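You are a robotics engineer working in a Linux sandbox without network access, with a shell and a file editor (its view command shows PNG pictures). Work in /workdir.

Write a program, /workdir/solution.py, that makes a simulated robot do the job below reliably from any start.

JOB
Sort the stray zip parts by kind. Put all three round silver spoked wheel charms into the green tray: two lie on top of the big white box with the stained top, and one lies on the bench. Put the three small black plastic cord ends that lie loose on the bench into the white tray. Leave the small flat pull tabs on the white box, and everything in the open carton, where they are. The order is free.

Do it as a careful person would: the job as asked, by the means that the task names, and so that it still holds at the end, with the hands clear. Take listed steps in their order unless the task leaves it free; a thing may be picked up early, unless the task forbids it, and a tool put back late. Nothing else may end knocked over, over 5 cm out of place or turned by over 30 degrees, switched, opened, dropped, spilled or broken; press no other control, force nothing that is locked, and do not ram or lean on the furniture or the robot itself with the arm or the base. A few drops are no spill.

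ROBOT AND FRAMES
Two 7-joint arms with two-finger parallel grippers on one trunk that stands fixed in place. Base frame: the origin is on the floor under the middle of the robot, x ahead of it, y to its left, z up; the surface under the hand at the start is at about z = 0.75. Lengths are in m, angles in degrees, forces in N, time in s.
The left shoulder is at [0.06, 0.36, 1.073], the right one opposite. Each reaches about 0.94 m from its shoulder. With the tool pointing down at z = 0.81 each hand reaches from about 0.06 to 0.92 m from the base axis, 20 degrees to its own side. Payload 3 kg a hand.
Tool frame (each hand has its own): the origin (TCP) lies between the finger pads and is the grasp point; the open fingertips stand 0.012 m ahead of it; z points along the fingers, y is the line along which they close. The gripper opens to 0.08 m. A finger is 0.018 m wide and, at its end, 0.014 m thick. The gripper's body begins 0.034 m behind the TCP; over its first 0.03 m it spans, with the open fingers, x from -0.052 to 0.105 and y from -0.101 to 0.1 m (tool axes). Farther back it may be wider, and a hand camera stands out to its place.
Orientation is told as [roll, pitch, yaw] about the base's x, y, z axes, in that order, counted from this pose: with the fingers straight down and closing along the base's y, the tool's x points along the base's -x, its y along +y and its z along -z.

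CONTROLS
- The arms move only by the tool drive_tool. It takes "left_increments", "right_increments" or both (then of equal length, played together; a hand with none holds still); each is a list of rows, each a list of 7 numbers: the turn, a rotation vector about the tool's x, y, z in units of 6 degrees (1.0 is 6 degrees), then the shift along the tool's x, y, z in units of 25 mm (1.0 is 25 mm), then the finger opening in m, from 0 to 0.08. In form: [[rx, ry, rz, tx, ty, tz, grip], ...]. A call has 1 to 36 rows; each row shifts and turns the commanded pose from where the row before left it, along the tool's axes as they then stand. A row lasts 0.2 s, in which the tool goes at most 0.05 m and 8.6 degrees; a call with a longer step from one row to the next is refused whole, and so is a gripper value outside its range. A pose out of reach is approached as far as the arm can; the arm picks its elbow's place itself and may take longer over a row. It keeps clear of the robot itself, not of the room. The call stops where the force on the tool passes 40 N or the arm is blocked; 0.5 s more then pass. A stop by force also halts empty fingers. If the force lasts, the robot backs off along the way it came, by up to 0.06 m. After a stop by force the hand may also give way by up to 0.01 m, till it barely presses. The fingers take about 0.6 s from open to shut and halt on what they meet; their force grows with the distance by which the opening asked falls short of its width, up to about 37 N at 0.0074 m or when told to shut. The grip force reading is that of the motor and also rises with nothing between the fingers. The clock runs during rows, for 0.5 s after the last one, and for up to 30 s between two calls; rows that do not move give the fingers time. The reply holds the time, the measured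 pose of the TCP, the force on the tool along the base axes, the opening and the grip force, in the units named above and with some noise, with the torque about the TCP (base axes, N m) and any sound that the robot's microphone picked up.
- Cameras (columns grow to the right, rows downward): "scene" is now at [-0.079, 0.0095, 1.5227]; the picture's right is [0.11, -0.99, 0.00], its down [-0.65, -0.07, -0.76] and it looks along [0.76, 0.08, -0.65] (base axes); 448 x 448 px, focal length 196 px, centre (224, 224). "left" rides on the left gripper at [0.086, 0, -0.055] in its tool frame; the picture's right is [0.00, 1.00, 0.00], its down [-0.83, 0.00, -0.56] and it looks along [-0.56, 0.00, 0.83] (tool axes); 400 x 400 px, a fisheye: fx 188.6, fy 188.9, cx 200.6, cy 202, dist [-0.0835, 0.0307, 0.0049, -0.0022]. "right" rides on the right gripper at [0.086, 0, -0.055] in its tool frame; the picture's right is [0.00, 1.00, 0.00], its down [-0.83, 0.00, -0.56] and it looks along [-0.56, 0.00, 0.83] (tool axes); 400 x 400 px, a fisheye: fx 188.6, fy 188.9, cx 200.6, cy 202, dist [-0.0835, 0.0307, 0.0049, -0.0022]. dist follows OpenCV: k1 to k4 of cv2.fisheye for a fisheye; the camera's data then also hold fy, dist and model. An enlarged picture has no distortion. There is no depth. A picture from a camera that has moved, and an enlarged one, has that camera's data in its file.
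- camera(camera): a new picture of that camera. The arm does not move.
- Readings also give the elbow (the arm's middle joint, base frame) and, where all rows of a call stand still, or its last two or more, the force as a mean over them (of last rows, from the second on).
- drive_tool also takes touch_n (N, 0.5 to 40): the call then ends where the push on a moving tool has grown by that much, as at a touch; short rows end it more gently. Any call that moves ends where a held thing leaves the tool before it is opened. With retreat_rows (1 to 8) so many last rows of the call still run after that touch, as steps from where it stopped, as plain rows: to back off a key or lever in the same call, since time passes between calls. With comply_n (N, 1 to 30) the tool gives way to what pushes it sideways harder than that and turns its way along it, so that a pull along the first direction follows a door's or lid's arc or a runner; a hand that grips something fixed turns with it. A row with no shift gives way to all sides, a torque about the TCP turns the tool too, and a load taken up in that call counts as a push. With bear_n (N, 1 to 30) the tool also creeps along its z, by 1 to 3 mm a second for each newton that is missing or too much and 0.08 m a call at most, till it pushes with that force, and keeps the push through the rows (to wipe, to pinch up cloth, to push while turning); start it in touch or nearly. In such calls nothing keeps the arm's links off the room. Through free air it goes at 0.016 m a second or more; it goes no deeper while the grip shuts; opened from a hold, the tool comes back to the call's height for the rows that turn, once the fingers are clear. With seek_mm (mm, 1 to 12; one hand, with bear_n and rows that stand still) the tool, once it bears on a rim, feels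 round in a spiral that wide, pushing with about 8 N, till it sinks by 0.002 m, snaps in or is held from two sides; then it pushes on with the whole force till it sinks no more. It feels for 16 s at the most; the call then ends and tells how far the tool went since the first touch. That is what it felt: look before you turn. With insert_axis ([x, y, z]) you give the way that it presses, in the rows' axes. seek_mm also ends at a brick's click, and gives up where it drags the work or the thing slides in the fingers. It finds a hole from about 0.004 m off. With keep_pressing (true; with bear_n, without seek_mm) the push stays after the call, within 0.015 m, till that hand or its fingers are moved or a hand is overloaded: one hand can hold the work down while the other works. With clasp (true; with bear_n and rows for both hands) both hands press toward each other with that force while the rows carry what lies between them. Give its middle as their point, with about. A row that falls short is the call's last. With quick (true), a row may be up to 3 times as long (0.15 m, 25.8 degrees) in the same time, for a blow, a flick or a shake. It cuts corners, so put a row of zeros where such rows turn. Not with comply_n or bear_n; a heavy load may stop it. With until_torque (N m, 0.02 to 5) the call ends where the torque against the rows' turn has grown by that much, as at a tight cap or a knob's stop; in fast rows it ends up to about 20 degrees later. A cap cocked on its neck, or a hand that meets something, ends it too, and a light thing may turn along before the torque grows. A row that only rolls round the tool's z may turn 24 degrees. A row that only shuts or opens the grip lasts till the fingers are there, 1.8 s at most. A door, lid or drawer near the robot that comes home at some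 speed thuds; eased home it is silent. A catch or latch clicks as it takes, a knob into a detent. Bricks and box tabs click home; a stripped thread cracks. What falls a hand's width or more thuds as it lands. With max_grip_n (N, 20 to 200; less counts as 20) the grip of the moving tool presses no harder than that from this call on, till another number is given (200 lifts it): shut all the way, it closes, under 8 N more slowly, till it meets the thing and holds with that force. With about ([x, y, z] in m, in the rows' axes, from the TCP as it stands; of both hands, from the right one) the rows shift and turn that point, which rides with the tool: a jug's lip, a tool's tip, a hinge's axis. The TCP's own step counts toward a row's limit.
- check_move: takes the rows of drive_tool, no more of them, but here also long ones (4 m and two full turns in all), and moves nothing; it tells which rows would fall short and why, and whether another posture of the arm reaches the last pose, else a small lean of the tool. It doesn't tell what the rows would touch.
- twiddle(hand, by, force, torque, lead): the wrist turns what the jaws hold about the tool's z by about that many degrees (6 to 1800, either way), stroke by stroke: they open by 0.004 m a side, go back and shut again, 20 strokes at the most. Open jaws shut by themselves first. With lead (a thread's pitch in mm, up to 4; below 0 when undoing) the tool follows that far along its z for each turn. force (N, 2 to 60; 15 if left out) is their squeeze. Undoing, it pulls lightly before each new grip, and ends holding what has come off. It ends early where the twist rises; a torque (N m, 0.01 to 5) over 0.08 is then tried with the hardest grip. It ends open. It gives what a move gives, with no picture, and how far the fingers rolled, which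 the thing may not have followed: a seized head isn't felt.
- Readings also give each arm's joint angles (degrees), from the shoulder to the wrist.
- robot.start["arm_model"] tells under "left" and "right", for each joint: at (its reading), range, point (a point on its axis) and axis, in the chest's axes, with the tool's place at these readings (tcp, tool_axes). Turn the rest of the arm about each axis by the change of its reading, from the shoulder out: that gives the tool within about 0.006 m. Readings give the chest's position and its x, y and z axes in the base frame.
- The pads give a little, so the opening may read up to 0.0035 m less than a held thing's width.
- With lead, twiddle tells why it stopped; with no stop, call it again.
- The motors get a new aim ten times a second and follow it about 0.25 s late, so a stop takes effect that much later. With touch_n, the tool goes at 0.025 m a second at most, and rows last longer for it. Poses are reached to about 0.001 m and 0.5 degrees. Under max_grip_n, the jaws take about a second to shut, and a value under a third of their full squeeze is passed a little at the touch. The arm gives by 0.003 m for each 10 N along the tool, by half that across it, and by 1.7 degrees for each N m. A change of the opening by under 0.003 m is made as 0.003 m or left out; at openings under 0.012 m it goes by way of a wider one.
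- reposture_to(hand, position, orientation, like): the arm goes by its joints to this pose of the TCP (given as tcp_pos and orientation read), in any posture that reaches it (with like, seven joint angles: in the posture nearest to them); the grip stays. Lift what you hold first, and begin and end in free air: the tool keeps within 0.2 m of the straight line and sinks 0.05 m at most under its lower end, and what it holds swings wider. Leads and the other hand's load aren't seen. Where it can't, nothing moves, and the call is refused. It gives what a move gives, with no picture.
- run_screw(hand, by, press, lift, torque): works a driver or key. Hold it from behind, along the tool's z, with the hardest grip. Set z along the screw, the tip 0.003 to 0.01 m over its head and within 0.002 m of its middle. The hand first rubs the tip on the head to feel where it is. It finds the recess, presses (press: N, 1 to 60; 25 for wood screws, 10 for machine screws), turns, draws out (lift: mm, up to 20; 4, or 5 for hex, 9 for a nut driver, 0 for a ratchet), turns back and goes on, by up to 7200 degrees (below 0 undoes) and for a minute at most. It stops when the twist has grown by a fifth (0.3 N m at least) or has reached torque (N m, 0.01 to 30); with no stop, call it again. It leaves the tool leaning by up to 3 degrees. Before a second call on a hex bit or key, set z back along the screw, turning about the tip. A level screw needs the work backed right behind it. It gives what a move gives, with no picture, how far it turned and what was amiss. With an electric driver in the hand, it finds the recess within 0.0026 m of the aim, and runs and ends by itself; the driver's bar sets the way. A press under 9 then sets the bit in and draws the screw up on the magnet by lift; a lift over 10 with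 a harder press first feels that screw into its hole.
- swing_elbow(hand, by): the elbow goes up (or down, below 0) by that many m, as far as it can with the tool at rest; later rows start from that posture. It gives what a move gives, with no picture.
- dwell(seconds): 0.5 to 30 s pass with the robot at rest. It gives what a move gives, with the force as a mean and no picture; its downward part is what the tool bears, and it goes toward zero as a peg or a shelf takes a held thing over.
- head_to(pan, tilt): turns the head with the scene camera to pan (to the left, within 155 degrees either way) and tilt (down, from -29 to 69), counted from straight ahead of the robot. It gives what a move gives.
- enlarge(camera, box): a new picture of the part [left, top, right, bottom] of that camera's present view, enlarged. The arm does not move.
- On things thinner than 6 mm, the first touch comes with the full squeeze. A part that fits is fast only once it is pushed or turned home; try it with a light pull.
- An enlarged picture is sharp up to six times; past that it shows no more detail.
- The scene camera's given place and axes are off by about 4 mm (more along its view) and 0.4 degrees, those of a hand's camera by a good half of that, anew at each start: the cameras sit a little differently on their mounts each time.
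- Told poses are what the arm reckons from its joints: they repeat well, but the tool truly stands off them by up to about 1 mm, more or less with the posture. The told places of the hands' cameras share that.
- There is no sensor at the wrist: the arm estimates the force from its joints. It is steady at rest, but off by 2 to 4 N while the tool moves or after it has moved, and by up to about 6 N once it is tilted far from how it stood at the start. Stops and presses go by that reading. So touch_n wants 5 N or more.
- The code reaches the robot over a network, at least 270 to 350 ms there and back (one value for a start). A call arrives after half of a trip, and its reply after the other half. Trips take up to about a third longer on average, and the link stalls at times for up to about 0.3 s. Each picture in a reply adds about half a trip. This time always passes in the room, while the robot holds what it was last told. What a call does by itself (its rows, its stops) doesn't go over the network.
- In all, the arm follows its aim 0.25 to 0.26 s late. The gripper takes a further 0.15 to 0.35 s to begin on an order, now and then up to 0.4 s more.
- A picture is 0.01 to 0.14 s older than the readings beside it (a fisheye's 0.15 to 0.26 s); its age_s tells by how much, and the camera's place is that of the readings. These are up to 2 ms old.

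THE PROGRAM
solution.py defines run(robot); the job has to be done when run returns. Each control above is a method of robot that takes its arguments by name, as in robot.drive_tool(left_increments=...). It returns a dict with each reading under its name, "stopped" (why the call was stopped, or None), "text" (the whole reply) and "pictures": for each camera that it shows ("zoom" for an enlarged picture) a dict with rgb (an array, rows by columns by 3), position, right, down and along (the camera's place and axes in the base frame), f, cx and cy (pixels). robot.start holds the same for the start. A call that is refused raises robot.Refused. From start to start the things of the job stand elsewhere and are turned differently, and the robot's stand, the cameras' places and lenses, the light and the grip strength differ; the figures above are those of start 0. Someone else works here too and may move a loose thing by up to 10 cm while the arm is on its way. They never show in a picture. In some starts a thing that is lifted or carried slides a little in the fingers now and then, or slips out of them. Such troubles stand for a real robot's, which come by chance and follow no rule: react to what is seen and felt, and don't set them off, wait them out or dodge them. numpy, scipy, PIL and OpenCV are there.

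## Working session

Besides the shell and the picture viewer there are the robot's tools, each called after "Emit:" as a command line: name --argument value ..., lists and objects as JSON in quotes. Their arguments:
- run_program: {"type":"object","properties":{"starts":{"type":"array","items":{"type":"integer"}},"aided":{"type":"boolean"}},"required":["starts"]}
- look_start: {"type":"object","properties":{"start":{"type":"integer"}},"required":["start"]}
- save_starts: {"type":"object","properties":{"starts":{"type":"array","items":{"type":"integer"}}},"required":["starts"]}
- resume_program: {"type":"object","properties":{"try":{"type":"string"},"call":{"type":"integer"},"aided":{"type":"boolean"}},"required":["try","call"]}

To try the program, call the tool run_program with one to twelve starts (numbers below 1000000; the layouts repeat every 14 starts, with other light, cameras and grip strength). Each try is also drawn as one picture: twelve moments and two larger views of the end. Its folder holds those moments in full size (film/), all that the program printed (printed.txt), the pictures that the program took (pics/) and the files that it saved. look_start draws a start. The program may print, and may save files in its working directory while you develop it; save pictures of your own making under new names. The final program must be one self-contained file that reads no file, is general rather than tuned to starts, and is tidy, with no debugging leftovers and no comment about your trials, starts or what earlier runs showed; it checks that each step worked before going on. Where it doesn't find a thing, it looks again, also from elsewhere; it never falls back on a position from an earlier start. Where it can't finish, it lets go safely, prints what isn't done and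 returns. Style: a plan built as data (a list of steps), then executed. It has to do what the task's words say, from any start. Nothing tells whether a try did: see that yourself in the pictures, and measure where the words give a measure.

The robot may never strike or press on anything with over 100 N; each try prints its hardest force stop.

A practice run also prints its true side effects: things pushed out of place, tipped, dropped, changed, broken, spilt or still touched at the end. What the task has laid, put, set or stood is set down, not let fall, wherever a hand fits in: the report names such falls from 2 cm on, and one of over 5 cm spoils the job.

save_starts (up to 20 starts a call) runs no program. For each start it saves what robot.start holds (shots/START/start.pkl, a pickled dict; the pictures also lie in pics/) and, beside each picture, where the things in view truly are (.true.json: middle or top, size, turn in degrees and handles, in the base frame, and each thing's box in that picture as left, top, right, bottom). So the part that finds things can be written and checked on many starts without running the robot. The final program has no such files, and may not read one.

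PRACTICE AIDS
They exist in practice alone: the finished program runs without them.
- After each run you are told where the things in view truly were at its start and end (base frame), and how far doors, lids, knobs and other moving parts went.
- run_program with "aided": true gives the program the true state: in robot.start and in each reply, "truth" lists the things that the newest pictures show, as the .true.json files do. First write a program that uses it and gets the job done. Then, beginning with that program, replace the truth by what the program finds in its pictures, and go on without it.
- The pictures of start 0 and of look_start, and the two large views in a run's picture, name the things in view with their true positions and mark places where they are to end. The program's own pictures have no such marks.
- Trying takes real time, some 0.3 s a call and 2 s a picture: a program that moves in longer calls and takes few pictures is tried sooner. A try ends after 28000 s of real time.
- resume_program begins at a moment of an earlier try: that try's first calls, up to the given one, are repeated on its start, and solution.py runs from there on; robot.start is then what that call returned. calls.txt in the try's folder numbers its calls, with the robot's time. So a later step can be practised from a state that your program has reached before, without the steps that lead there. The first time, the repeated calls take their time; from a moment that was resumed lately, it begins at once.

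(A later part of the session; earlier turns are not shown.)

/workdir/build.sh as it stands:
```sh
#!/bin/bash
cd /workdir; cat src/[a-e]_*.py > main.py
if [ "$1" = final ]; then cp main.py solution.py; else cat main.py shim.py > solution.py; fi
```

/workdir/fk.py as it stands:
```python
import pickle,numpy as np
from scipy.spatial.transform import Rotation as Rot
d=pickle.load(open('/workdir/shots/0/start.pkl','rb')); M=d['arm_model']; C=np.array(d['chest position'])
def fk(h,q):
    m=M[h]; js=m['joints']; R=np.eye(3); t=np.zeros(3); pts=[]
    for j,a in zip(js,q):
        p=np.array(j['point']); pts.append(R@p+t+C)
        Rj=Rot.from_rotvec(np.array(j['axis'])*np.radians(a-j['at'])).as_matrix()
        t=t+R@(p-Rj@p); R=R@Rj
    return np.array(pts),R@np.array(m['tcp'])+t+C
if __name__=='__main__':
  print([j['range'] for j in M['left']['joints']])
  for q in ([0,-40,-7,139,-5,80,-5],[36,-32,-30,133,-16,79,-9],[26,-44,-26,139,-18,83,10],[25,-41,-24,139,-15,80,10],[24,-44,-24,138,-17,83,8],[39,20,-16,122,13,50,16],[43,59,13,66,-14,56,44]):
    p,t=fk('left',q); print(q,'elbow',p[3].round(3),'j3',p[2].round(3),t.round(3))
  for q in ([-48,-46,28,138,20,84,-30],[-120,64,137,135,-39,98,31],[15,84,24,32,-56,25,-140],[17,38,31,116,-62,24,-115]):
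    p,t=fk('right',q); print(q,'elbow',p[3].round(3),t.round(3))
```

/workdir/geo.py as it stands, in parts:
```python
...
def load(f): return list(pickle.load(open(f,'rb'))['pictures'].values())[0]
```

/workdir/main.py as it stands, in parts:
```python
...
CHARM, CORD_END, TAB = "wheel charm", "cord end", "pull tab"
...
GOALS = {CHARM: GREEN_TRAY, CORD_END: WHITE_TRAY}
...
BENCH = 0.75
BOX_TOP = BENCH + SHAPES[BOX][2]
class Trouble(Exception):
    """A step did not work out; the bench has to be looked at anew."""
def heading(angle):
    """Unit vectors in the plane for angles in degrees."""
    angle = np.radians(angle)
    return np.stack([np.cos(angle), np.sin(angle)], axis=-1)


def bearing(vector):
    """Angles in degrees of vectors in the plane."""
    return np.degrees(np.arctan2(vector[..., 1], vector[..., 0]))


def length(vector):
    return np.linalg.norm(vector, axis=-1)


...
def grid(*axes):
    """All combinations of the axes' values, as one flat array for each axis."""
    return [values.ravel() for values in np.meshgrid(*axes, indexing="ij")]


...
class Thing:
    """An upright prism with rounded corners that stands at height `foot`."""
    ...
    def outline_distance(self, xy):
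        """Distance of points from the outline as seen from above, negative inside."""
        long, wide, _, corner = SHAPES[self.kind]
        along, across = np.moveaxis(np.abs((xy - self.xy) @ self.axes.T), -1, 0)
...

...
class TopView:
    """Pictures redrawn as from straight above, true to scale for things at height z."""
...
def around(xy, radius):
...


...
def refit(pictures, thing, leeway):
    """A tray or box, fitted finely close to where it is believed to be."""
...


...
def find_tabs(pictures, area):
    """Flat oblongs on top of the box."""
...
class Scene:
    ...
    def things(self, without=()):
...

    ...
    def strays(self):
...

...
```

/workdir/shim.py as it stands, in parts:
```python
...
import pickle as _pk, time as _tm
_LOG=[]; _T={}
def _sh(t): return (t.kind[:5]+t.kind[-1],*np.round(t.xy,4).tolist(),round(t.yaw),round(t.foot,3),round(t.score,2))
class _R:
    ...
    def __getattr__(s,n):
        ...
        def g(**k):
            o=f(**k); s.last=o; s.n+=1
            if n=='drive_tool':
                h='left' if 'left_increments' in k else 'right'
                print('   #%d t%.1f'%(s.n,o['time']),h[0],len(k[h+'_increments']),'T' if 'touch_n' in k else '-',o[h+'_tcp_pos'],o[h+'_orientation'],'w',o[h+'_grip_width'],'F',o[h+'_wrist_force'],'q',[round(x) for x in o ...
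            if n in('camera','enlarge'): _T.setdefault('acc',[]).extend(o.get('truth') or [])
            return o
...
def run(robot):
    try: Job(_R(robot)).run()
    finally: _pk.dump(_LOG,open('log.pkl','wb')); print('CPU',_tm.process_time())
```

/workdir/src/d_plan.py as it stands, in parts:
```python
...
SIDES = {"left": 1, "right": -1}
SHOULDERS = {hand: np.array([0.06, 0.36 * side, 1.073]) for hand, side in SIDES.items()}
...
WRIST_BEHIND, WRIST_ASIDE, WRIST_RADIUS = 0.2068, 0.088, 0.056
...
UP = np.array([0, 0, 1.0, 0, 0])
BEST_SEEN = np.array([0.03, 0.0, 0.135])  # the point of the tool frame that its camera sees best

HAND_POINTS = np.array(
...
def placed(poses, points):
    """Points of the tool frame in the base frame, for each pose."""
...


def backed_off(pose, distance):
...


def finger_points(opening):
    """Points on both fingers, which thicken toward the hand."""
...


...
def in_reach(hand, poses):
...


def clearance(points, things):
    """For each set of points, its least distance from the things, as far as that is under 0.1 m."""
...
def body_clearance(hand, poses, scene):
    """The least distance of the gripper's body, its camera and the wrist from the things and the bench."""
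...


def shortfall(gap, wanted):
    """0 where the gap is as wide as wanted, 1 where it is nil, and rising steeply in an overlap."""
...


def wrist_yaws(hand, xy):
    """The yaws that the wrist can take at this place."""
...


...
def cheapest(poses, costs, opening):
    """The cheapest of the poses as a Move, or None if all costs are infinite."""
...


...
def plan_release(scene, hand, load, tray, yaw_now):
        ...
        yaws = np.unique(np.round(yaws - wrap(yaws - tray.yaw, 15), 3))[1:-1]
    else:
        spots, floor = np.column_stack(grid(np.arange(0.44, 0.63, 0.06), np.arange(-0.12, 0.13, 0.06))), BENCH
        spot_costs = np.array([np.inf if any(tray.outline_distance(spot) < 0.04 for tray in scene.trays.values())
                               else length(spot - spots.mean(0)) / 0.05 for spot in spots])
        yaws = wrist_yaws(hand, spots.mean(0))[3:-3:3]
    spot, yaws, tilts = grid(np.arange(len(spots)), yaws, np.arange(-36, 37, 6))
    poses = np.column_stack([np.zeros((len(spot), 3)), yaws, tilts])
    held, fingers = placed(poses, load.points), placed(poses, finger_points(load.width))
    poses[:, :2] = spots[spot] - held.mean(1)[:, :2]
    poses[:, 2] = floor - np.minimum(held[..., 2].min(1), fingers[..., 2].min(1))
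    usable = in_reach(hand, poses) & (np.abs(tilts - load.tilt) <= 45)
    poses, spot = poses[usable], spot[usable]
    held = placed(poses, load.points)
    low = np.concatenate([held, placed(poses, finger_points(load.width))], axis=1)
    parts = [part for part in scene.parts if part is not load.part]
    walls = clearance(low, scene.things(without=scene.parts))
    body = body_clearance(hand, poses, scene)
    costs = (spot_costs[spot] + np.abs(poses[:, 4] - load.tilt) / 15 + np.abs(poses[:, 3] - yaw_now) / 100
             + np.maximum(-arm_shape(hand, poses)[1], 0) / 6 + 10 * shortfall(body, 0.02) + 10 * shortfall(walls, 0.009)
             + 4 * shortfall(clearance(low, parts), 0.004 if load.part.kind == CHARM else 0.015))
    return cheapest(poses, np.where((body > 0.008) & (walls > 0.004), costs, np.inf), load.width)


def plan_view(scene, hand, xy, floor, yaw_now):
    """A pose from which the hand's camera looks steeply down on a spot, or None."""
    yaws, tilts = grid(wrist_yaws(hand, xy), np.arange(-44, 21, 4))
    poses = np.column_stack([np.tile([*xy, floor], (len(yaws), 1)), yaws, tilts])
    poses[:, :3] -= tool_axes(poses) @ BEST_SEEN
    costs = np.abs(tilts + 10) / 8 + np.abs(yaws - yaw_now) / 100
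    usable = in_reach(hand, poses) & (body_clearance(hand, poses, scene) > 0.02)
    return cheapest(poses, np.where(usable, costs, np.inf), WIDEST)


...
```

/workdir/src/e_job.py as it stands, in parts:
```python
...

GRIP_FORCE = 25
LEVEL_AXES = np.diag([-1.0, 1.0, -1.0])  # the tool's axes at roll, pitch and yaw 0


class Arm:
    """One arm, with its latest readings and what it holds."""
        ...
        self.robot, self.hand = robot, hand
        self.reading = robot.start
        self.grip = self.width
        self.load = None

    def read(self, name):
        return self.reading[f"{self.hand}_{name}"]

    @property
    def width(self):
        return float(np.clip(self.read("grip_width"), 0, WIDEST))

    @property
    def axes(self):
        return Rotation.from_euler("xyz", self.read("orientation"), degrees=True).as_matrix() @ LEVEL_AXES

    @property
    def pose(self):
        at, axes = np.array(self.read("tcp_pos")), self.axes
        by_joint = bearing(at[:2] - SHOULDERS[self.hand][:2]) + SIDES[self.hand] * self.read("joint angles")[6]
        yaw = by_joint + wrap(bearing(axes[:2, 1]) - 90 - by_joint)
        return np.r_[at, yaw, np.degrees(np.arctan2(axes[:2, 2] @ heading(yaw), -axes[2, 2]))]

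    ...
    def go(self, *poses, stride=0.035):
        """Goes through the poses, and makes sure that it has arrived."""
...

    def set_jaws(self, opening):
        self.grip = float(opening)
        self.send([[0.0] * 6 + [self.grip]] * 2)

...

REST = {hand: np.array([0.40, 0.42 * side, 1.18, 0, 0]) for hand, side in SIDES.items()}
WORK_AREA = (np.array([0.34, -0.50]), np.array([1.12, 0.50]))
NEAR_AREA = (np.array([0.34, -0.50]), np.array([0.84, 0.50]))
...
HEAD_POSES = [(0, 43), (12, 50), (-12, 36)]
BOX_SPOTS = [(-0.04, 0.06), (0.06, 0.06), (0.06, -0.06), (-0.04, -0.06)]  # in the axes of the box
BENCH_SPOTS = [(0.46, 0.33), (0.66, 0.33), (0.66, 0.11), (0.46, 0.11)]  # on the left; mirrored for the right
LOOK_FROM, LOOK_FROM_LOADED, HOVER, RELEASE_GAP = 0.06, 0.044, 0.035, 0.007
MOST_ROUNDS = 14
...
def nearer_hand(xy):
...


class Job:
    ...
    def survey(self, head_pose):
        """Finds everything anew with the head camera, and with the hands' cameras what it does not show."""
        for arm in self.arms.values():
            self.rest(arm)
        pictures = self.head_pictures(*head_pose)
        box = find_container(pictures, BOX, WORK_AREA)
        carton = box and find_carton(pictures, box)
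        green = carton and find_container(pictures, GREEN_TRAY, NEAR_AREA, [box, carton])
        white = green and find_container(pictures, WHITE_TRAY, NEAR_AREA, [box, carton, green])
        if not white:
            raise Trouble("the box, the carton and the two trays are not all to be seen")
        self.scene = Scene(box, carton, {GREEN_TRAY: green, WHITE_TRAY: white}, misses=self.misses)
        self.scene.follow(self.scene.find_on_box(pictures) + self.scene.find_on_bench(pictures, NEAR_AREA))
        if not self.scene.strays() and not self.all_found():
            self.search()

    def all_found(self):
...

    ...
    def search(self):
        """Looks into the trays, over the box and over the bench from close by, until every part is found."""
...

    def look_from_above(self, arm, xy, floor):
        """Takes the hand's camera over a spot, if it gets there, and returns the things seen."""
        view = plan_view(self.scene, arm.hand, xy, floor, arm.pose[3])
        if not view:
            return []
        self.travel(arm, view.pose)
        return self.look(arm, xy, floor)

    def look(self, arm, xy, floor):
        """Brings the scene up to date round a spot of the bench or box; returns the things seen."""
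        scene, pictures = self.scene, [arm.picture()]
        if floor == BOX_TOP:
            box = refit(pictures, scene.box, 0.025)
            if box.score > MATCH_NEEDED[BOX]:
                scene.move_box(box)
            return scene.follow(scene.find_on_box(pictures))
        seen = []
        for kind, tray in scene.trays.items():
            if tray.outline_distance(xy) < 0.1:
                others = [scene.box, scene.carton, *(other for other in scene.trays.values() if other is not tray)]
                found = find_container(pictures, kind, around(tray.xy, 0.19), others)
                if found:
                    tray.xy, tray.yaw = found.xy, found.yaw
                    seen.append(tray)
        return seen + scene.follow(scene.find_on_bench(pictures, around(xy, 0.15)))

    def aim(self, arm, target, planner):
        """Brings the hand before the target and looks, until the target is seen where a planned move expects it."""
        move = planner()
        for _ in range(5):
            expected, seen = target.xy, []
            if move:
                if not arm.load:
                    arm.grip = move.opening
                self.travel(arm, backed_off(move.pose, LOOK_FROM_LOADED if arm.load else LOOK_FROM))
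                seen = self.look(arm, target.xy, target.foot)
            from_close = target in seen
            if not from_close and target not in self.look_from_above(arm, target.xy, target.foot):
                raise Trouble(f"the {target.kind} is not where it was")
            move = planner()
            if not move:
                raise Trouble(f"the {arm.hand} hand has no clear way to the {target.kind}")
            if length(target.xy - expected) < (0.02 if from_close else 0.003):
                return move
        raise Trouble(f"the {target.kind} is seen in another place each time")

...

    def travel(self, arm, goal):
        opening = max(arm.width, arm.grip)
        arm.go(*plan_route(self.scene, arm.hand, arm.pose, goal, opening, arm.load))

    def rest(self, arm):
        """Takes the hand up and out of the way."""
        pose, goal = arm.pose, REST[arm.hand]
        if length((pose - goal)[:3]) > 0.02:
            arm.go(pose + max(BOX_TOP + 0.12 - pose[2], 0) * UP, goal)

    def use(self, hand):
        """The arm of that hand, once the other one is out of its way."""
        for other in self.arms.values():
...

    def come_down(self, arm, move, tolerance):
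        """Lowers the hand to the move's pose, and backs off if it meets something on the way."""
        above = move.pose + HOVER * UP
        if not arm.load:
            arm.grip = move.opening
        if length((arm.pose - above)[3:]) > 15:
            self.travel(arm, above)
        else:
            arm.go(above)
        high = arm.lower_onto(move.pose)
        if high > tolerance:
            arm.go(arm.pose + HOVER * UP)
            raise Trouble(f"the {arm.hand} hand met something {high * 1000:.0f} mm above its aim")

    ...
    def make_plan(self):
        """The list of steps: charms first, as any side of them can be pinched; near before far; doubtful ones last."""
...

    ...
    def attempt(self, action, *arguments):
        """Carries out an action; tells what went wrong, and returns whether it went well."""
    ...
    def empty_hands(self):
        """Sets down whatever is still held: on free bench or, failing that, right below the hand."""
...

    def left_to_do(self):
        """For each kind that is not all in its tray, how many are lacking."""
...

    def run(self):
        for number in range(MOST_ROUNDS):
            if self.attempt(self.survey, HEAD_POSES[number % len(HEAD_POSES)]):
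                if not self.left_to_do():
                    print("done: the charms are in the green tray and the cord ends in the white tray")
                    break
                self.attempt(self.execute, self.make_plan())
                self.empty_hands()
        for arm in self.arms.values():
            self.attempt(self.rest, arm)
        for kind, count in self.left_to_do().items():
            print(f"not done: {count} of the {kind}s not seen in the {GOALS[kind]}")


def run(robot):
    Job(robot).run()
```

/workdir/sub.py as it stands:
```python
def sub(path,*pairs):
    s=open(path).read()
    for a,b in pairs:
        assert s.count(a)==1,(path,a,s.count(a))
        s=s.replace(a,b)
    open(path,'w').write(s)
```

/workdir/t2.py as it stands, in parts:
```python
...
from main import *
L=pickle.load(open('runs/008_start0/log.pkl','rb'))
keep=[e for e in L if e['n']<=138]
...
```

View /workdir/pics/t2.png

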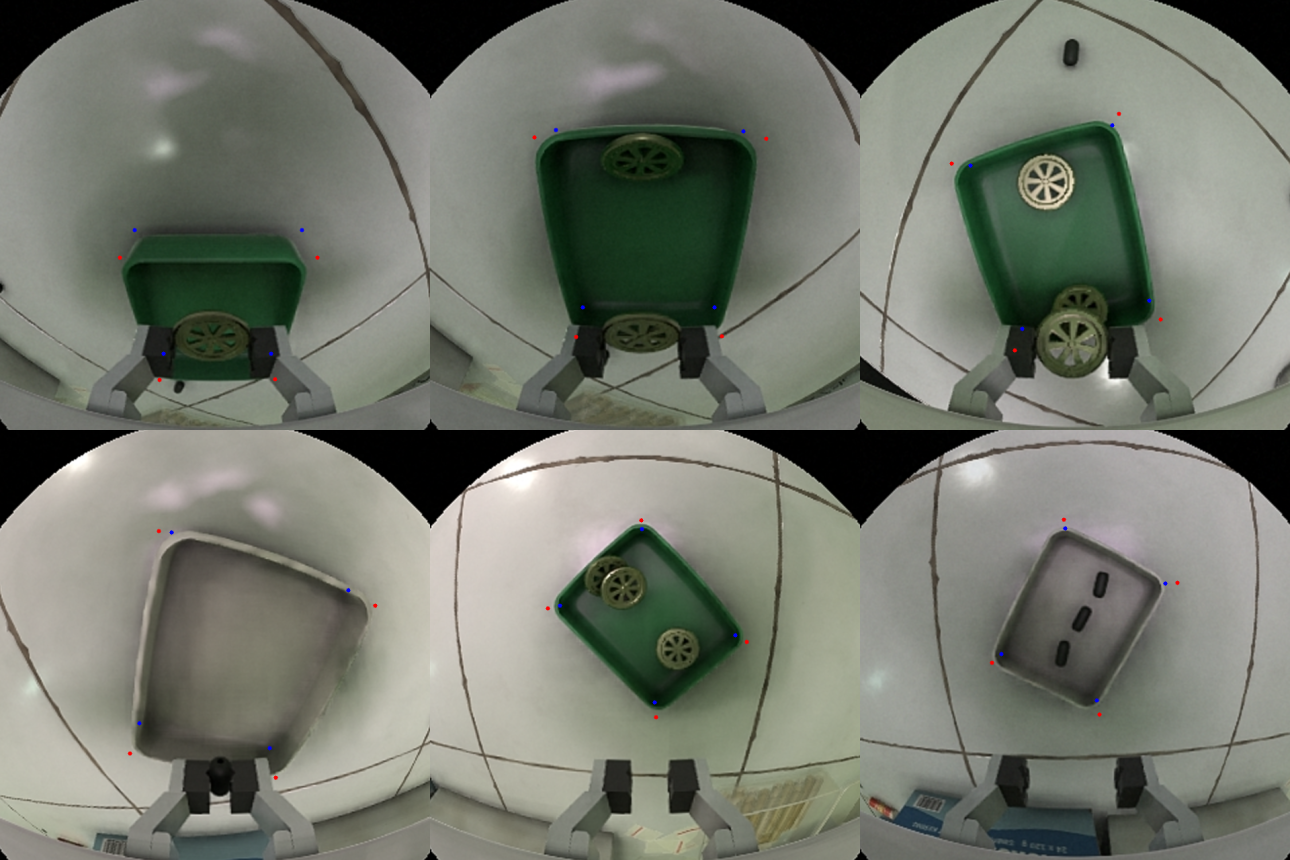

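```bash
cd /workdir && python3 -c "
import pickle
d=pickle.load(open('/workdir/shots/0/start.pkl','rb')); M=d['arm_model']; print(M.keys(), M['left'].keys(), M['left']['range'])"; sed -i "s/js=m\['joints'\]/js=[dict(point=p,axis=a,at=t) for p,a,t in zip(m['point'],m['axis'],m['at'])]/; /print(\[j\['range'\]/d" fk.py; python3 fk.py
```

```text
dict_keys(['left', 'right']) dict_keys(['at', 'range', 'point', 'axis', 'slides', 'tcp', 'tool_axes']) [[-164.0, 164.0], [-99.0, 99.0], [-164.0, 164.0], [6.0, 174.0], [-164.0, 164.0], [-33.0, 179.0], [-209.0, 119.0]]
[0, -40, -7, 139, -5, 80, -5] elbow [-0.081  0.37   1.368] j3 [-0.143  0.36   1.315] [0.4   0.417 1.182]
[36, -32, -30, 133, -16, 79, -9] elbow [-0.002  0.456  1.379] j3 [-0.076  0.458  1.341] [0.458 0.366 1.151]
[26, -44, -26, 139, -18, 83, 10] elbow [-0.074  0.465  1.352] j3 [-0.137  0.456  1.3  ] [0.401 0.415 1.17 ]
[25, -41, -24, 139, -15, 80, 10] elbow [-0.062  0.454  1.361] j3 [-0.128  0.448  1.311] [0.414 0.397 1.164]
[24, -44, -24, 138, -17, 83, 8] elbow [-0.078  0.458  1.353] j3 [-0.141  0.449  1.3  ] [0.402 0.415 1.183]
[39, 20, -16, 122, 13, 50, 16] elbow [0.216 0.263 1.343] j3 [0.144 0.292 1.37 ] [0.547 0.139 0.876]
[43, 59, 13, 66, -14, 56, 44] elbow [0.276 0.134 1.167] j3 [0.258 0.175 1.236] [ 0.538 -0.237  0.815]
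[-48, -46, 28, 138, 20, 84, -30] elbow [-0.03  -0.203  1.345] [ 0.402 -0.415  1.181]
[-120, 64, 137, 135, -39, 98, 31] elbow [-0.02  -0.611  1.266] [ 0.403 -0.421  1.184]
[15, 84, 24, 32, -56, 25, -140] elbow [ 0.362 -0.244  1.031] [0.896 0.001 0.854]
[17, 38, 31, 116, -62, 24, -115] elbow [ 0.287 -0.246  1.278] [0.463 0.119 0.817]
```

```bash
cd /workdir && ls runs/008_start0/film; python3 -c "
import cv2,glob,numpy as np
f=sorted(glob.glob('runs/008_start0/film/*.png')); 
a=[cv2.resize(cv2.imread(x),(448,448)) for x in (f[5],f[8],f[11])]; cv2.imwrite('pics/t3.png',np.hstack(a))"
```

```text
00_0s.png
01_57s.png
02_98s.png
03_143s.png
04_201s.png
05_283s.png
06_439s.png
07_584s.png
08_723s.png
09_817s.png
10_869s.png
11_885s.png
```

View /workdir/pics/t3.png

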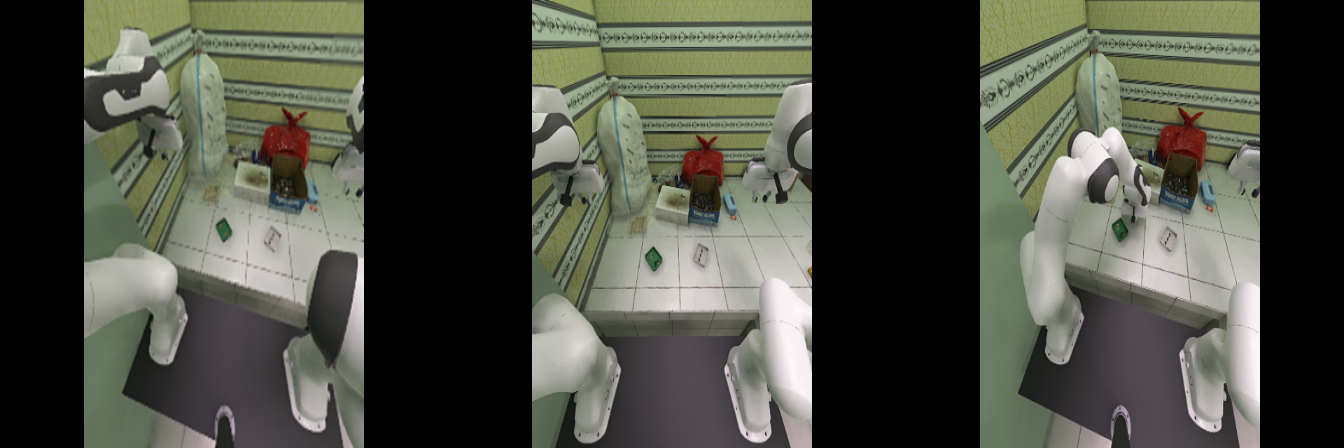

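```bash
cd /workdir && cat > t3.py <<'E'
import pickle,cv2,numpy as np
from main import *
L=pickle.load(open('runs/008_start0/log.pkl','rb'))
out=[]
for e in [e for e in L if e['kind']=='survey']:
    p=e['pictures'][-1]
    v=TopView([p],(np.array([-.2,-.1]),np.array([1.4,.9])),.75,.002)
    im=(v.rgb*v.shown[...,None])[::-1,:,::-1].astype(np.uint8).copy()
    for y in np.arange(0,.9,.1): cv2.line(im,(0,int((.9-y)/.002)),(800,int((.9-y)/.002)),(0,0,255),1); cv2.putText(im,'%.1f'%y,(0,int((.9-y)/.002)),0,.4,(0,255,255))
    for x in np.arange(0,1.4,.2): cv2.putText(im,'|%.1f'%x,(int((x+.2)/.002),12),0,.4,(0,255,255))
    out.append(im)
cv2.imwrite('pics/t3.png',out[1])
E
python3 t3.py
```

```text
(no output)
```

View /workdir/pics/t3.png

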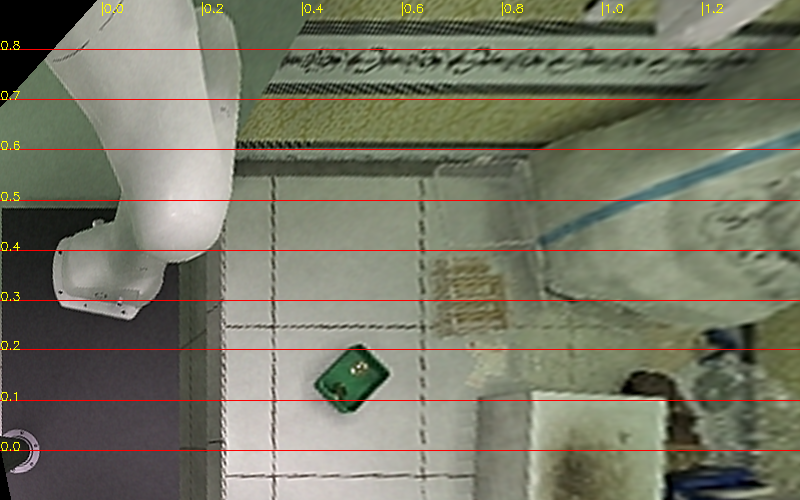

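```bash
cd /workdir && python3 - <<'E'
from sub import sub
s=open('src/d_plan.py').read()
a=s.index('def plan_view(')
s=s[:a]+'''def whole_clearance(scene, hand, poses, opening, load):
    """The least distance of the hand, with its fingers and its load, from the things."""
    points = np.vstack([finger_points(opening), load.points]) if load else finger_points(opening)
    return np.minimum(body_clearance(hand, poses, scene), clearance(placed(poses, points), scene.things()))


def lift_needed(scene, hand, poses, opening, load, gap=SAFE_GAP):
    """By how much each pose has to be raised to keep that gap from everything."""
    lifts = np.arange(0, 0.26, 0.01)
    gaps = whole_clearance(scene, hand, poses[..., None, :] + lifts[:, None] * UP, opening, load)
    return np.where(gaps < gap, lifts + 0.01, 0).max(-1)


def plan_view(scene, hand, xy, z, like, opening, load):
    """A pose at height z or a little more, turned much like another, from which the hand's camera sees a spot."""
    yaws, tilts, lifts = grid(wrist_yaws(hand, xy), np.arange(-44, 21, 4), [0, 0.01, 0.02, 0.05])
    poses = np.column_stack([xy + BEYOND_VIEW * heading(yaws), z + lifts, yaws, tilts])
    poses = poses[in_reach(hand, poses)]
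    costs = np.abs(poses[:, 4] - like[4]) / 8 + np.abs(poses[:, 3] - like[3]) / 60 + (poses[:, 2] - z) / 0.01
    clear = whole_clearance(scene, hand, poses, opening, load) > (0.012 if load else SAFE_GAP)
    return cheapest(poses, np.where(clear, costs, np.inf), opening)


def plan_route(scene, hand, start, goal, opening, load):
    """Poses from start to goal that keep over everything; a load is carried no higher than need be."""
    count = int(max(length((goal - start)[:3]) / 0.03, length((goal - start)[3:]) / 7.5)) + 2
    route = np.linspace(start, goal, count)
    if load:
        route[1:-1, 2] = min(start[2], goal[2])
    needed = route[:, 2] + lift_needed(scene, hand, route, opening, load)
    apart = np.abs(np.arange(count)[:, None] - np.arange(count))
    route[:, 2] = (needed - 0.025 * np.maximum(apart - 1, 0)).max(1)
    return [*route, goal]
'''
open('src/d_plan.py','w').write(s)
sub('src/d_plan.py',
 ('BEST_SEEN = np.array([0.03, 0.0, 0.135])  # the point of the tool frame that its camera sees best\n',
  'SAFE_GAP = 0.022\nBEYOND_VIEW = 0.058  # how far the fingers stand beyond the spot that their camera sees best\n'),
 ('''    held = placed(poses, load.points)
    low = np.concatenate([held, placed(poses, finger_points(load.width))], axis=1)
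    parts = [part for part in scene.parts if part is not load.part]
    walls = clearance(low, scene.things(without=scene.parts))
''','''    held, fingers = placed(poses, load.points), placed(poses, finger_points(load.width))
    walls = clearance(np.concatenate([held, fingers], axis=1), scene.things(without=scene.parts))
    for part in scene.parts:
        spot_costs = spot_costs + np.maximum(0.034 - length(spots - part.xy), 0) / 0.003
'''),
 ("+ 4 * shortfall(clearance(low, parts), 0.004 if load.part.kind == CHARM else 0.015))","+ shortfall(clearance(fingers, scene.parts), 0.006))"))
s=open('src/e_job.py').read()
a=s.index('    def look_from_above('); b=s.index('    def look(self, arm')
s=s[:a]+'''    def look_from_above(self, arm, xy, floor, height=0.12, like=None):
        """Takes the hand's camera over a spot, if it gets there, and returns the things seen."""
        like = np.r_[arm.pose[:4], -10] if like is None else like
        view = plan_view(self.scene, arm.hand, xy, floor + height, like, arm.opening, arm.load)
        if not view:
            return []
        self.travel(arm, view.pose)
        return self.look(arm, xy, floor)

    def look_before(self, arm, target, move):
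        """Takes the hand close before the pose of a move, and returns the things seen round its target."""
        if arm.load:
            return self.look_from_above(arm, target.xy, BENCH, move.pose[2] - BENCH + CARRY, move.pose)
        arm.grip = move.opening
        view = backed_off(move.pose, LOOK_FROM)
        self.travel(arm, view + lift_needed(self.scene, arm.hand, view, arm.opening, None) * UP)
        return self.look(arm, target.xy, target.foot)

'''+s[b:]
a=s.index('    def travel(self'); b=s.index('    def come_down(')
s=s[:a]+'''    def travel(self, arm, goal):
        arm.raise_elbow()
        arm.go(*plan_route(self.scene, arm.hand, arm.pose, goal, arm.opening, arm.load))

    def use(self, hand):
        """The arm of that hand, once the other one is out of its way."""
        for other in self.arms.values():
            if other.hand != hand:
                other.rest()
        return self.arms[hand]

'''+s[b:]
a=s.index('    def run(self):'); b=s.index('def run(robot)')
s=s[:a]+'''    def run(self):
        idle_rounds = 0
        for number in range(MOST_ROUNDS):
            plan = self.make_plan() if self.attempt(self.survey, HEAD_POSES[number % len(HEAD_POSES)]) else []
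            idle_rounds = 0 if plan else idle_rounds + 1
            if not self.left_to_do() or idle_rounds == len(HEAD_POSES):
                break
            self.attempt(self.execute, plan)
            self.empty_hands()
        for arm in self.arms.values():
            self.attempt(arm.rest)
        for kind, count in self.left_to_do().items():
            print(f"not done: {count} of the {kind}s not seen in the {GOALS[kind]}")
        if not self.left_to_do():
            print("done: the charms are in the green tray and the cord ends in the white tray")


'''+s[b:]
open('src/e_job.py','w').write(s)
sub('src/e_job.py',
 ('''            expected, seen = target.xy, []
            if move:
                if not arm.load:
                    arm.grip = move.opening
                self.travel(arm, backed_off(move.pose, LOOK_FROM_LOADED if arm.load else LOOK_FROM))
                seen = self.look(arm, target.xy, target.foot)
            from_close = target in seen
''','''            expected = target.xy
            from_close = move and target in self.look_before(arm, target, move)
'''),
 ('REST = {hand: np.array([0.40, 0.42 * side, 1.18, 0, 0]) for hand, side in SIDES.items()}\n',''),
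 ('LOOK_FROM, LOOK_FROM_LOADED, HOVER,','LOOK_FROM, CARRY, HOVER,'),
 ('[(0.46, 0.33), (0.66, 0.33), (0.66, 0.11), (0.46, 0.11)]','[(0.44, 0.3), (0.62, 0.3), (0.62, 0.1), (0.44, 0.1)]'),
 ('''        for arm in self.arms.values():
            self.rest(arm)
        pictures''','''        for arm in self.arms.values():
            arm.rest()
        pictures'''),
 ('''        if not self.scene.strays() and not self.all_found():
            self.search()
''','''        if self.scene.strays():
            self.look_from_above(self.use(nearer_hand(box.xy)), box.xy, BOX_TOP, 0.17)
        else:
            self.search()
'''),
 ('refit(pictures, scene.box, 0.025)','refit(pictures, scene.box, 0.035)'),
 ('GRIP_FORCE = 25\n','''GRIP_FORCE = 25
REST = {hand: np.array([0.52, 0.3 * side, 1.28]) for hand, side in SIDES.items()}
REST_JOINTS = [7, -18, 0, 108, 0, 90, 7]
FREE_AIR = 1.0  # above everything that stands in the work area
'''),
 ('''    @property
    def axes(self):
        return Rot''','''    @property
    def opening(self):
        return max(self.width, self.grip)

    @property
    def axes(self):
        return Rot'''),
 ('''    def set_jaws(self, opening):''','''    def raise_elbow(self):
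        """Swings the elbow back over the line from shoulder to wrist, where it keeps clear of walls and things."""
        wrist = self.pose[:3] - WRIST_BEHIND * self.axes[:, 2] - SHOULDERS[self.hand]
        sideways = (self.read("elbow") - SHOULDERS[self.hand])[:2] @ heading(bearing(wrist) + 90)
        if abs(sideways) > 0.03:
            self.reading = self.robot.swing_elbow(hand=self.hand, by=0.2)

    def rest(self):
        """Takes the hand up and out of the way, with the arm in its plainest posture."""
        pose = self.pose
        if length(pose[:3] - REST[self.hand]) < 0.02:
            return
        if pose[2] < FREE_AIR - 0.02:
            inward = 0.02 * heading(bearing(SHOULDERS[self.hand] - pose[:3]))
            self.go(pose + HOVER * UP, np.r_[pose[:2] + inward, FREE_AIR, pose[3:]])
        self.reading = self.robot.reposture_to(hand=self.hand, position=REST[self.hand].tolist(),
                                               orientation=[0, 0, 0], like=REST_JOINTS)
        if length(self.pose[:3] - REST[self.hand]) > 0.02:
            raise Trouble(f"the {self.hand} arm did not get out of the way")

    def set_jaws(self, opening):'''),
 ('LOOK_FROM, CARRY, HOVER, RELEASE_GAP = 0.06, 0.044, 0.035, 0.007\n',''),
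 ('GRIP_FORCE = 25\n','GRIP_FORCE = 25\nLOOK_FROM, CARRY, HOVER, RELEASE_GAP = 0.06, 0.04, 0.035, 0.007\n'),
 )
sub('shim.py',
 ("o=f(**k); s.last=o; s.n+=1","t0=_tm.time(); o=f(**k); s.last=o; s.n+=1; dt=_tm.time()-t0\n            if dt>8: print('   SLOW',n,round(dt))\n            if dt>150 or _tm.time()-_W0>1500: print('WALL ABORT'); raise SystemExit"),
 ("_LOG=[]; _T={}","_LOG=[]; _T={}; _W0=_tm.time()"),
 ("if n=='drive_tool':\n                h='left' if 'left_increments' in k else 'right'\n","if n in('drive_tool','swing_elbow','reposture_to'):\n                h=k.get('hand') or ('left' if 'left_increments' in k else 'right')\n"),
 ("len(k[h+'_increments'])","len(k[h+'_increments']) if n=='drive_tool' else n[:5]"),
 ("'q',[round(x) for x in o[h+'_joint angles']]","'e',round(o[h+'_elbow'][1],3),'q',[round(x) for x in o[h+'_joint angles']]"),
 ("(o['stopped'] or '')[:110])","(o['stopped'] or '').replace('the force on the tool changed by as much as was asked','touch')[:70].split(';')[0])"),
 ("print('CPU',_tm.process_time())","print('CPU',round(_tm.process_time()),'WALL',round(_tm.time()-_W0))"))
E
./build.sh; python3 - <<'E'
from fk import *
from scipy.optimize import least_squares
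for h,s in(('left',1),('right',-1)):
    f=lambda v:fk(h,[v[0],v[1],0,v[2],0,180-v[1]-v[2],v[0]])[1]-[.52,.3*s,1.28]
    r=least_squares(f,[7,-18,108]); print(r.x,180-r.x[1]-r.x[2],r.fun, fk(h,[r.x[0],r.x[1],0,r.x[2],0,180-r.x[1]-r.x[2],0])[0][3])
E
OMP_NUM_THREADS=1 python3 dev_plan.py 0 3 | sed 's/  */ /g'
```

```text
[  7.44134395 -15.82691368 105.07674113] 90.75017255681185 [-7.95443282e-08  1.67361153e-08 -2.81032653e-08] [0.05306609 0.36098499 1.39947018]
[  7.41656038 -15.82318768 105.06269345] 90.76049422506325 [-7.92995256e-08 -1.62160703e-08 -2.81801518e-08] [ 0.0530408  -0.3607294   1.39939355]
== 0 9.7 s 6 parts 6
 l whee [0.52 0.259] [12. 0.] 0.049 0.1 -> in [-0.031 0. ] [45. 0.] -1.7
 r whee [ 0.835 -0.05 ] [ 4. 10.] 0.049 1.3 -> in [ 0.031 -0. ] [45. 12.] -1.5
 l whee [0.899 0.001] [-197. -44.] 0.049 6.5 -> in [-0. -0.018] [-210. -6.] 3.7
 l cord [0.602 0.198] [25. 0.] 0.027 0.3 -> in [ 0.031 -0. ] [-14. 0.] -2.6
 l cord [ 0.609 -0.048] [17. 0.] 0.027 0.1 -> in [-0.031 0. ] [-14. 0.] -2.7
 l cord [ 0.631 -0.005] [-27. 0.] 0.027 0.2 -> in [-0. -0.009] [-29. 0.] 1.7
== 3 11.4 s 6 parts 6
 l whee [0.628 0.176] [0. 0.] 0.049 0.0 -> in [-0.031 -0. ] [-48. 0.] -1.6
 r whee [ 0.771 -0.137] [-67. 0.] 0.049 0.3 -> in [0.031 0. ] [132. 6.] 0.4
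 r whee [ 0.848 -0.13 ] [124. -44.] 0.049 6.9 -> in [-0. 0.018] [222. -30.] 3.5
 l cord [0.516 0.095] [-54. 0.] 0.027 0.3 -> in [-0.031 0. ] [-76. 0.] -2.8
 r cord [ 0.613 -0.116] [12. 0.] 0.027 0.3 -> in [0.031 0. ] [74. 0.] -2.4
 r cord [0.652 0.052] [41. 0.] 0.027 0.3 -> in [ 0. -0.018] [14. 0.] 1.3
```

```bash
cd /workdir && sed -i 's/REST_JOINTS = .*/REST_JOINTS = [7, -16, 0, 105, 0, 91, 7]/' src/e_job.py && sed -i "s/^def run(robot):\n    try/XX/" shim.py && python3 - <<'E'
from sub import sub
sub('shim.py',("print('CPU',round(_tm.process_time()),'WALL',round(_tm.time()-_W0))","print('CPU',round(_tm.process_time()),'WALL',round(_tm.time()-_W0)); print(' '*3000)"))
E
./build.sh
```

```text
(no output)
```

Emit:
run_program --starts '[0]' --aided true

```text
start 0: the program ran to its end; ended at 289 s after 116 calls; force stops 0; side effects: none; picture: runs/009_start0/film.png
truly, at the start (base frame, m): wheel charm middle [0.835, -0.05, 0.842], turned -122.0 degrees; green sorting tray middle [0.495, 0.142, 0.763], turned -135.0 degrees; wheel charm middle [0.899, 0.001, 0.842], turned 89.0 degrees; wheel charm middle [0.52, 0.259, 0.752], turned 36.0 degrees; cord end middle [0.602, 0.198, 0.755], turned -153.0 degrees; white sorting tray middle [0.515, -0.223, 0.763], turned 151.0 degrees; cord end middle [0.609, -0.048, 0.755], turned 15.0 degrees; cord end middle [0.631, -0.005, 0.755], turned 156.0 degrees; zip pull tab middle [0.841, -0.168, 0.841], turned -20.0 degrees; roll of small bags middle [0.725, 0.263, 0.773], turned 4.0 degrees; roll of small bags middle [0.726, 0.246, 0.773], turned 4.0 degrees; roll of small bags middle [0.723, 0.297, 0.773], turned 4.0 degrees; roll of small bags middle [0.72, 0.254, 0.761], turned 4.0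 degrees; roll of small bags middle [0.722, 0.237, 0.761], turned 4.0 degrees; roll of small bags middle [0.722, 0.272, 0.761], turned 4.0 degrees; roll of small bags middle [0.72, 0.332, 0.773], turned 4.0 degrees
truly, at the end (base frame, m): wheel charm middle [0.515, 0.163, 0.756], turned -109.0 degrees; green sorting tray middle [0.496, 0.142, 0.763], turned -134.0 degrees; wheel charm middle [0.482, 0.154, 0.756], turned 80.0 degrees; wheel charm middle [0.471, 0.12, 0.756], turned 123.0 degrees; cord end middle [0.488, -0.211, 0.759], turned 166.0 degrees; white sorting tray middle [0.515, -0.226, 0.763], turned 151.0 degrees; cord end middle [0.544, -0.243, 0.759], turned -13.0 degrees; cord end middle [0.522, -0.216, 0.759], turned 151.0 degrees
```

```bash
cd /workdir; cat > show.sh <<'E'
#!/bin/bash
# brief log
grep -v -E "^   #.* (T|[1-4] -) " "$1/printed.txt" | sed -E 's/, /,/g; s/ F \[[^]]*\]//; s/ +$//; s/ \[[-0-9.]+,[-0-9.]+,[-0-9.]+\] w [0-9.]+//' | cut -c1-${2:-150}
E
chmod +x show.sh; ./show.sh $(ls -d runs/*_start0 | tail -1)
```

```text
   #1 t1.9 l repos - [0.5198,0.3004,1.2801] e 0.358 q [5,-16,2,105,0,91,7]
   #2 t3.8 r repos - [0.52,-0.3007,1.2799] e -0.357 q [4,-16,3,105,1,90,7]
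   SLOW drive_tool 11
   #10 t25.8 r 24 - [0.807,-0.0288,1.0097] e -0.237 q [20,57,14,42,-22,74,-127]
  LOOK #11 3.8s [ 0.8624 -0.0506] [('wheelm',0.8345,-0.0491,0,0.84,0.56),('wheelm',0.8993,0.0024,0,0.84,0.65)]
  SURVEY 16.5s [('whitex',0.8694,-0.0481,-3,0.75,0.52),('carton',0.9224,-0.3423,-3,0.75,1.0),('greeny',0.4895,0.139,46,0.75,0.9),('whitey',0.5095,-0.2
pick_up: wheel charm,right hand
   SLOW drive_tool 13
   #12 t45.9 r 17 - [0.5131,0.2541,0.8226] e -0.132 q [42,59,18,66,-18,58,-77]
  LOOK #13 1.9s [0.5141 0.2547] [('greeny',0.4965,0.143,46,0.75,0.9),('cord d',0.6017,0.1998,-152,0.75,0.72),('wheelm',0.5215,0.2597,0,0.75,0.6)]
  MOVE [0.5215,0.2597,0.762,137.3251,0.0] 0.049 0.07 None
put_in_tray: wheel charm,right hand
   #19 t60.3 r swing - [0.5219,0.2596,0.797] e -0.125 q [43,64,17,60,-18,58,-77]
   #20 t63.9 r 14 - [0.4548,0.1033,0.8077] e -0.245 q [16,40,34,112,-35,39,-151]
  LOOK #21 2.1s [0.4965 0.143 ] [('greeny',0.493,0.1425,45,0.75,0.9)]
  MOVE [0.4712,0.121,0.7665,225.0,0.0] 0.032 -2.21 None
pick_up: wheel charm,right hand
   #27 t77.8 r swing - [0.4711,0.1212,0.811] e -0.203 q [32,38,18,107,-18,38,-164]
   #28 t82.0 r 16 - [0.8261,-0.0548,0.9144] e -0.265 q [14,61,16,51,-13,60,-188]
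  LOOK #29 4.3s [ 0.8345 -0.0491] [('wheelm',0.8962,-0.0005,0,0.84,0.65),('wheelm',0.8345,-0.0504,0,0.84,0.56)]
  MOVE [0.8356,-0.0496,0.8534,213.7916,-10.0] 0.049 1.25 None
put_in_tray: wheel charm,right hand
   #35 t102.6 r 19 - [0.4507,0.1027,0.8072] e -0.208 q [36,32,12,122,-26,16,-154]
  LOOK #36 1.9s [0.493  0.1425] [('greeny',0.4929,0.1404,46,0.75,0.9),('wheelm',0.47,0.1214,0,0.754,0.6)]
  MOVE [0.5151,0.163,0.7681,226.0,-12.0] 0.0324 -1.93 None
pick_up: wheel charm,left hand
   #42 t116.9 r 7 - [0.5008,0.1475,1.0003] e -0.247 q [26,22,25,106,-14,43,-168]
   #43 t122.0 r repos - [0.52,-0.3003,1.2803] e -0.359 q [6,-16,1,105,0,91,7]
   #44 t130.1 l 29 - [0.8569,0.0123,0.8993] e 0.284 q [9,62,21,65,-53,18,-140]
  LOOK #45 4.3s [ 8.962e-01 -5.000e-04] [('wheelm',0.8969,-0.0006,0,0.84,0.65)]
  MOVE [0.8951,-0.0001,0.8549,-197.3107,-44.0] 0.049 5.5 None
put_in_tray: wheel charm,left hand
   #51 t147.0 l swing - [0.8956,-0.0005,0.8904] e 0.254 q [14,75,19,43,-41,22,-153]
   #52 t152.2 l 21 - [0.4399,0.1661,0.8164] e 0.35 q [-11,15,30,153,-42,9,-149]
  LOOK #53 1.9s [0.4929 0.1404] [('greeny',0.4954,0.1414,46,0.75,0.9),('wheelm',0.5151,0.1627,0,0.754,0.56),('wheelm',0.4699,0.1184,0,0.754,0.6)]
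  MOVE [0.4887,0.1502,0.7773,-209.0,-6.0] 0.0312 3.62 None
pick_up: cord end,left hand
   #59 t165.8 l swing - [0.4889,0.1493,0.8237] e 0.332 q [-2,17,24,144,-24,15,-166]
   #60 t169.6 l 10 - [0.6016,0.2005,0.8224] e 0.328 q [4,27,12,124,-10,30,-131]
  LOOK #61 2.4s [0.6017 0.1998] [('cord d',0.6023,0.1969,-153,0.75,0.72)]
  MOVE [0.6023,0.1969,0.762,-154.7436,0.0] 0.027 0.03 None
put_in_tray: cord end,left hand
   #67 t184.0 l swing - [0.602,0.1967,0.7978] e 0.327 q [4,30,12,122,-12,29,-130]
   #68 t188.7 l 19 - [0.4549,-0.2097,0.8065] e 0.166 q [36,48,23,91,-24,46,-128]
  LOOK #69 2.0s [ 0.5095 -0.225 ] [('whitey',0.5145,-0.225,-29,0.75,0.87)]
  MOVE [0.4875,-0.2104,0.7669,-194.0,0.0] 0.0082 -2.98 None
pick_up: cord end,right hand
   #75 t203.1 l 7 - [0.4762,-0.1937,0.9993] e 0.211 q [30,32,29,88,-17,64,-131]
   #76 t207.3 l repos - [0.5203,0.3008,1.2806] e 0.359 q [6,-16,1,105,0,91,7]
   #77 t212.6 r 20 - [0.6039,-0.0499,0.8226] e -0.262 q [20,34,10,110,-9,36,24]
  LOOK #78 0.4s [ 0.6036 -0.0507] [('cord d',0.6093,-0.0503,-169,0.75,0.75),('cord d',0.6314,-0.0077,163,0.75,0.75)]
  MOVE [0.6093,-0.0503,0.762,11.4116,0.0] 0.027 0.01 None
put_in_tray: cord end,right hand
   #84 t228.5 r 9 - [0.5717,-0.2389,0.8069] e -0.32 q [10,24,3,132,-2,24,28]
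  LOOK #85 2.0s [ 0.5145 -0.225 ] [('whitey',0.5165,-0.2275,-28,0.75,0.87),('cord d',0.4886,-0.213,167,0.754,0.72)]
  MOVE [0.5442,-0.2427,0.7666,-13.0,0.0] 0.0082 -2.91 None
pick_up: cord end,left hand
   #91 t243.2 r 7 - [0.5245,-0.2481,1.0002] e -0.347 q [10,-7,4,138,1,49,26]
   #92 t245.1 r repos - [0.5199,-0.3,1.2805] e -0.362 q [8,-16,0,105,0,91,8]
   #93 t250.8 l 21 - [0.63,-0.0084,0.8221] e 0.238 q [24,42,10,96,-10,43,24]
  LOOK #94 0.5s [ 0.6314 -0.0077] [('cord d',0.6314,-0.0038,156,0.75,0.75)]
  MOVE [0.6314,-0.0038,0.762,-26.4812,0.0] 0.027 0.12 None
put_in_tray: cord end,left hand
   #100 t263.9 l swing - [0.631,-0.0039,0.7977] e 0.241 q [22,44,12,96,-13,41,14]
   #101 t267.2 l 12 - [0.5674,-0.2552,0.8058] e 0.117 q [45,72,12,42,-13,67,26]
  LOOK #102 2.0s [ 0.5165 -0.2275] [('whitey',0.5159,-0.2226,-29,0.75,0.87),('cord d',0.544,-0.2401,166,0.754,0.75),('cord d',0.4872,-0.2081,167,0.754
  MOVE [0.5204,-0.2147,0.7668,-29.0,0.0] 0.0082 0.59 None
   #108 t281.9 l 7 - [0.5075,-0.1996,0.9998] e 0.186 q [40,35,16,80,-10,66,27]
   #109 t285.1 l repos - [0.5205,0.2994,1.2798] e 0.36 q [7,-16,1,105,0,91,7]
  SURVEY 13.7s [('whitex',0.8644,-0.0521,-2,0.75,0.85),('carton',0.9218,-0.3458,-2,0.75,1.0),('greeny',0.4905,0.1375,46,0.75,0.89),('whitey',0.512,-0.
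done: the charms are in the green tray and the cord ends in the white tray
CPU 88 WALL 326
```

```bash
cd /workdir && cat > t4.py <<'E'
import pickle,cv2,sys,numpy as np
from main import *
L=pickle.load(open(sys.argv[1]+'/log.pkl','rb'))
ims=[];tops=[]
for e in L:
    if e['kind']=='hand' and e.get('floor')==BOX_TOP and len(ims)<3:
        p=e['pictures'][0]; ims.append(p['rgb'][:,:,::-1])
        k,xy,yaw,f=pickle.loads(e['scene'])[0]; b=refit([p],Thing(k,xy,yaw),.035); print(e['n'],b.xy,b.yaw,b.score)
        v=TopView([p],around(b.xy,.2),BOX_TOP); im=(v.rgb*(.4+.6*v.shown[...,None]))[:,:,::-1].astype(np.uint8).copy()
        for a in(-1,1):
            for c in(-1,1): cv2.circle(im,tuple(((b.xy+np.array([a*.1195,c*.151])@b.axes-v.low)/.001).astype(int)),2,(0,0,255),-1)
        for t in find_tabs([p],around(b.xy,.18)):
            if b.outline_distance(t.xy)<-.01: print('  tab',t.xy.round(3),t.yaw,round(t.score,2)); cv2.circle(im,tuple(((t.xy-v.low)/.001).astype(int)),1,(255,0,0),-1)
        tops.append(im[:400,:400][::-1])
cv2.imwrite('pics/t4.png',np.vstack([np.hstack(ims),np.hstack(tops)]))
E
python3 t4.py runs/009_start0
```

```text
11 [ 0.86937015 -0.04812985] -3.0 0.5209810733795166
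  tab [ 0.841 -0.166] 160.0 0.73
  tab [ 0.903 -0.116] 10.0 0.66
  tab [ 0.899 -0.141] 60.0 0.63
  tab [ 0.806 -0.127] 80.0 0.48
  tab [ 0.841 -0.046] 120.0 0.46
29 [ 0.86430523 -0.05019477] -1.0 0.6147077679634094
  tab [ 0.901 -0.116] 20.0 0.58
  tab [ 0.828 -0.045] 40.0 0.5
  tab [0.891 0.005] 50.0 0.49
  tab [ 0.901 -0.005] 30.0 0.48
  tab [ 0.809 -0.136] 60.0 0.47
  tab [0.902 0.005] 130.0 0.47
45 [ 0.8697403 -0.0507597] -2.5 0.8378706574440002
  tab [ 0.841 -0.029] 80.0 0.58
  tab [0.869 0.058] 70.0 0.52
  tab [ 0.903 -0.12 ] 10.0 0.46
  tab [0.894 0.006] 40.0 0.46
```

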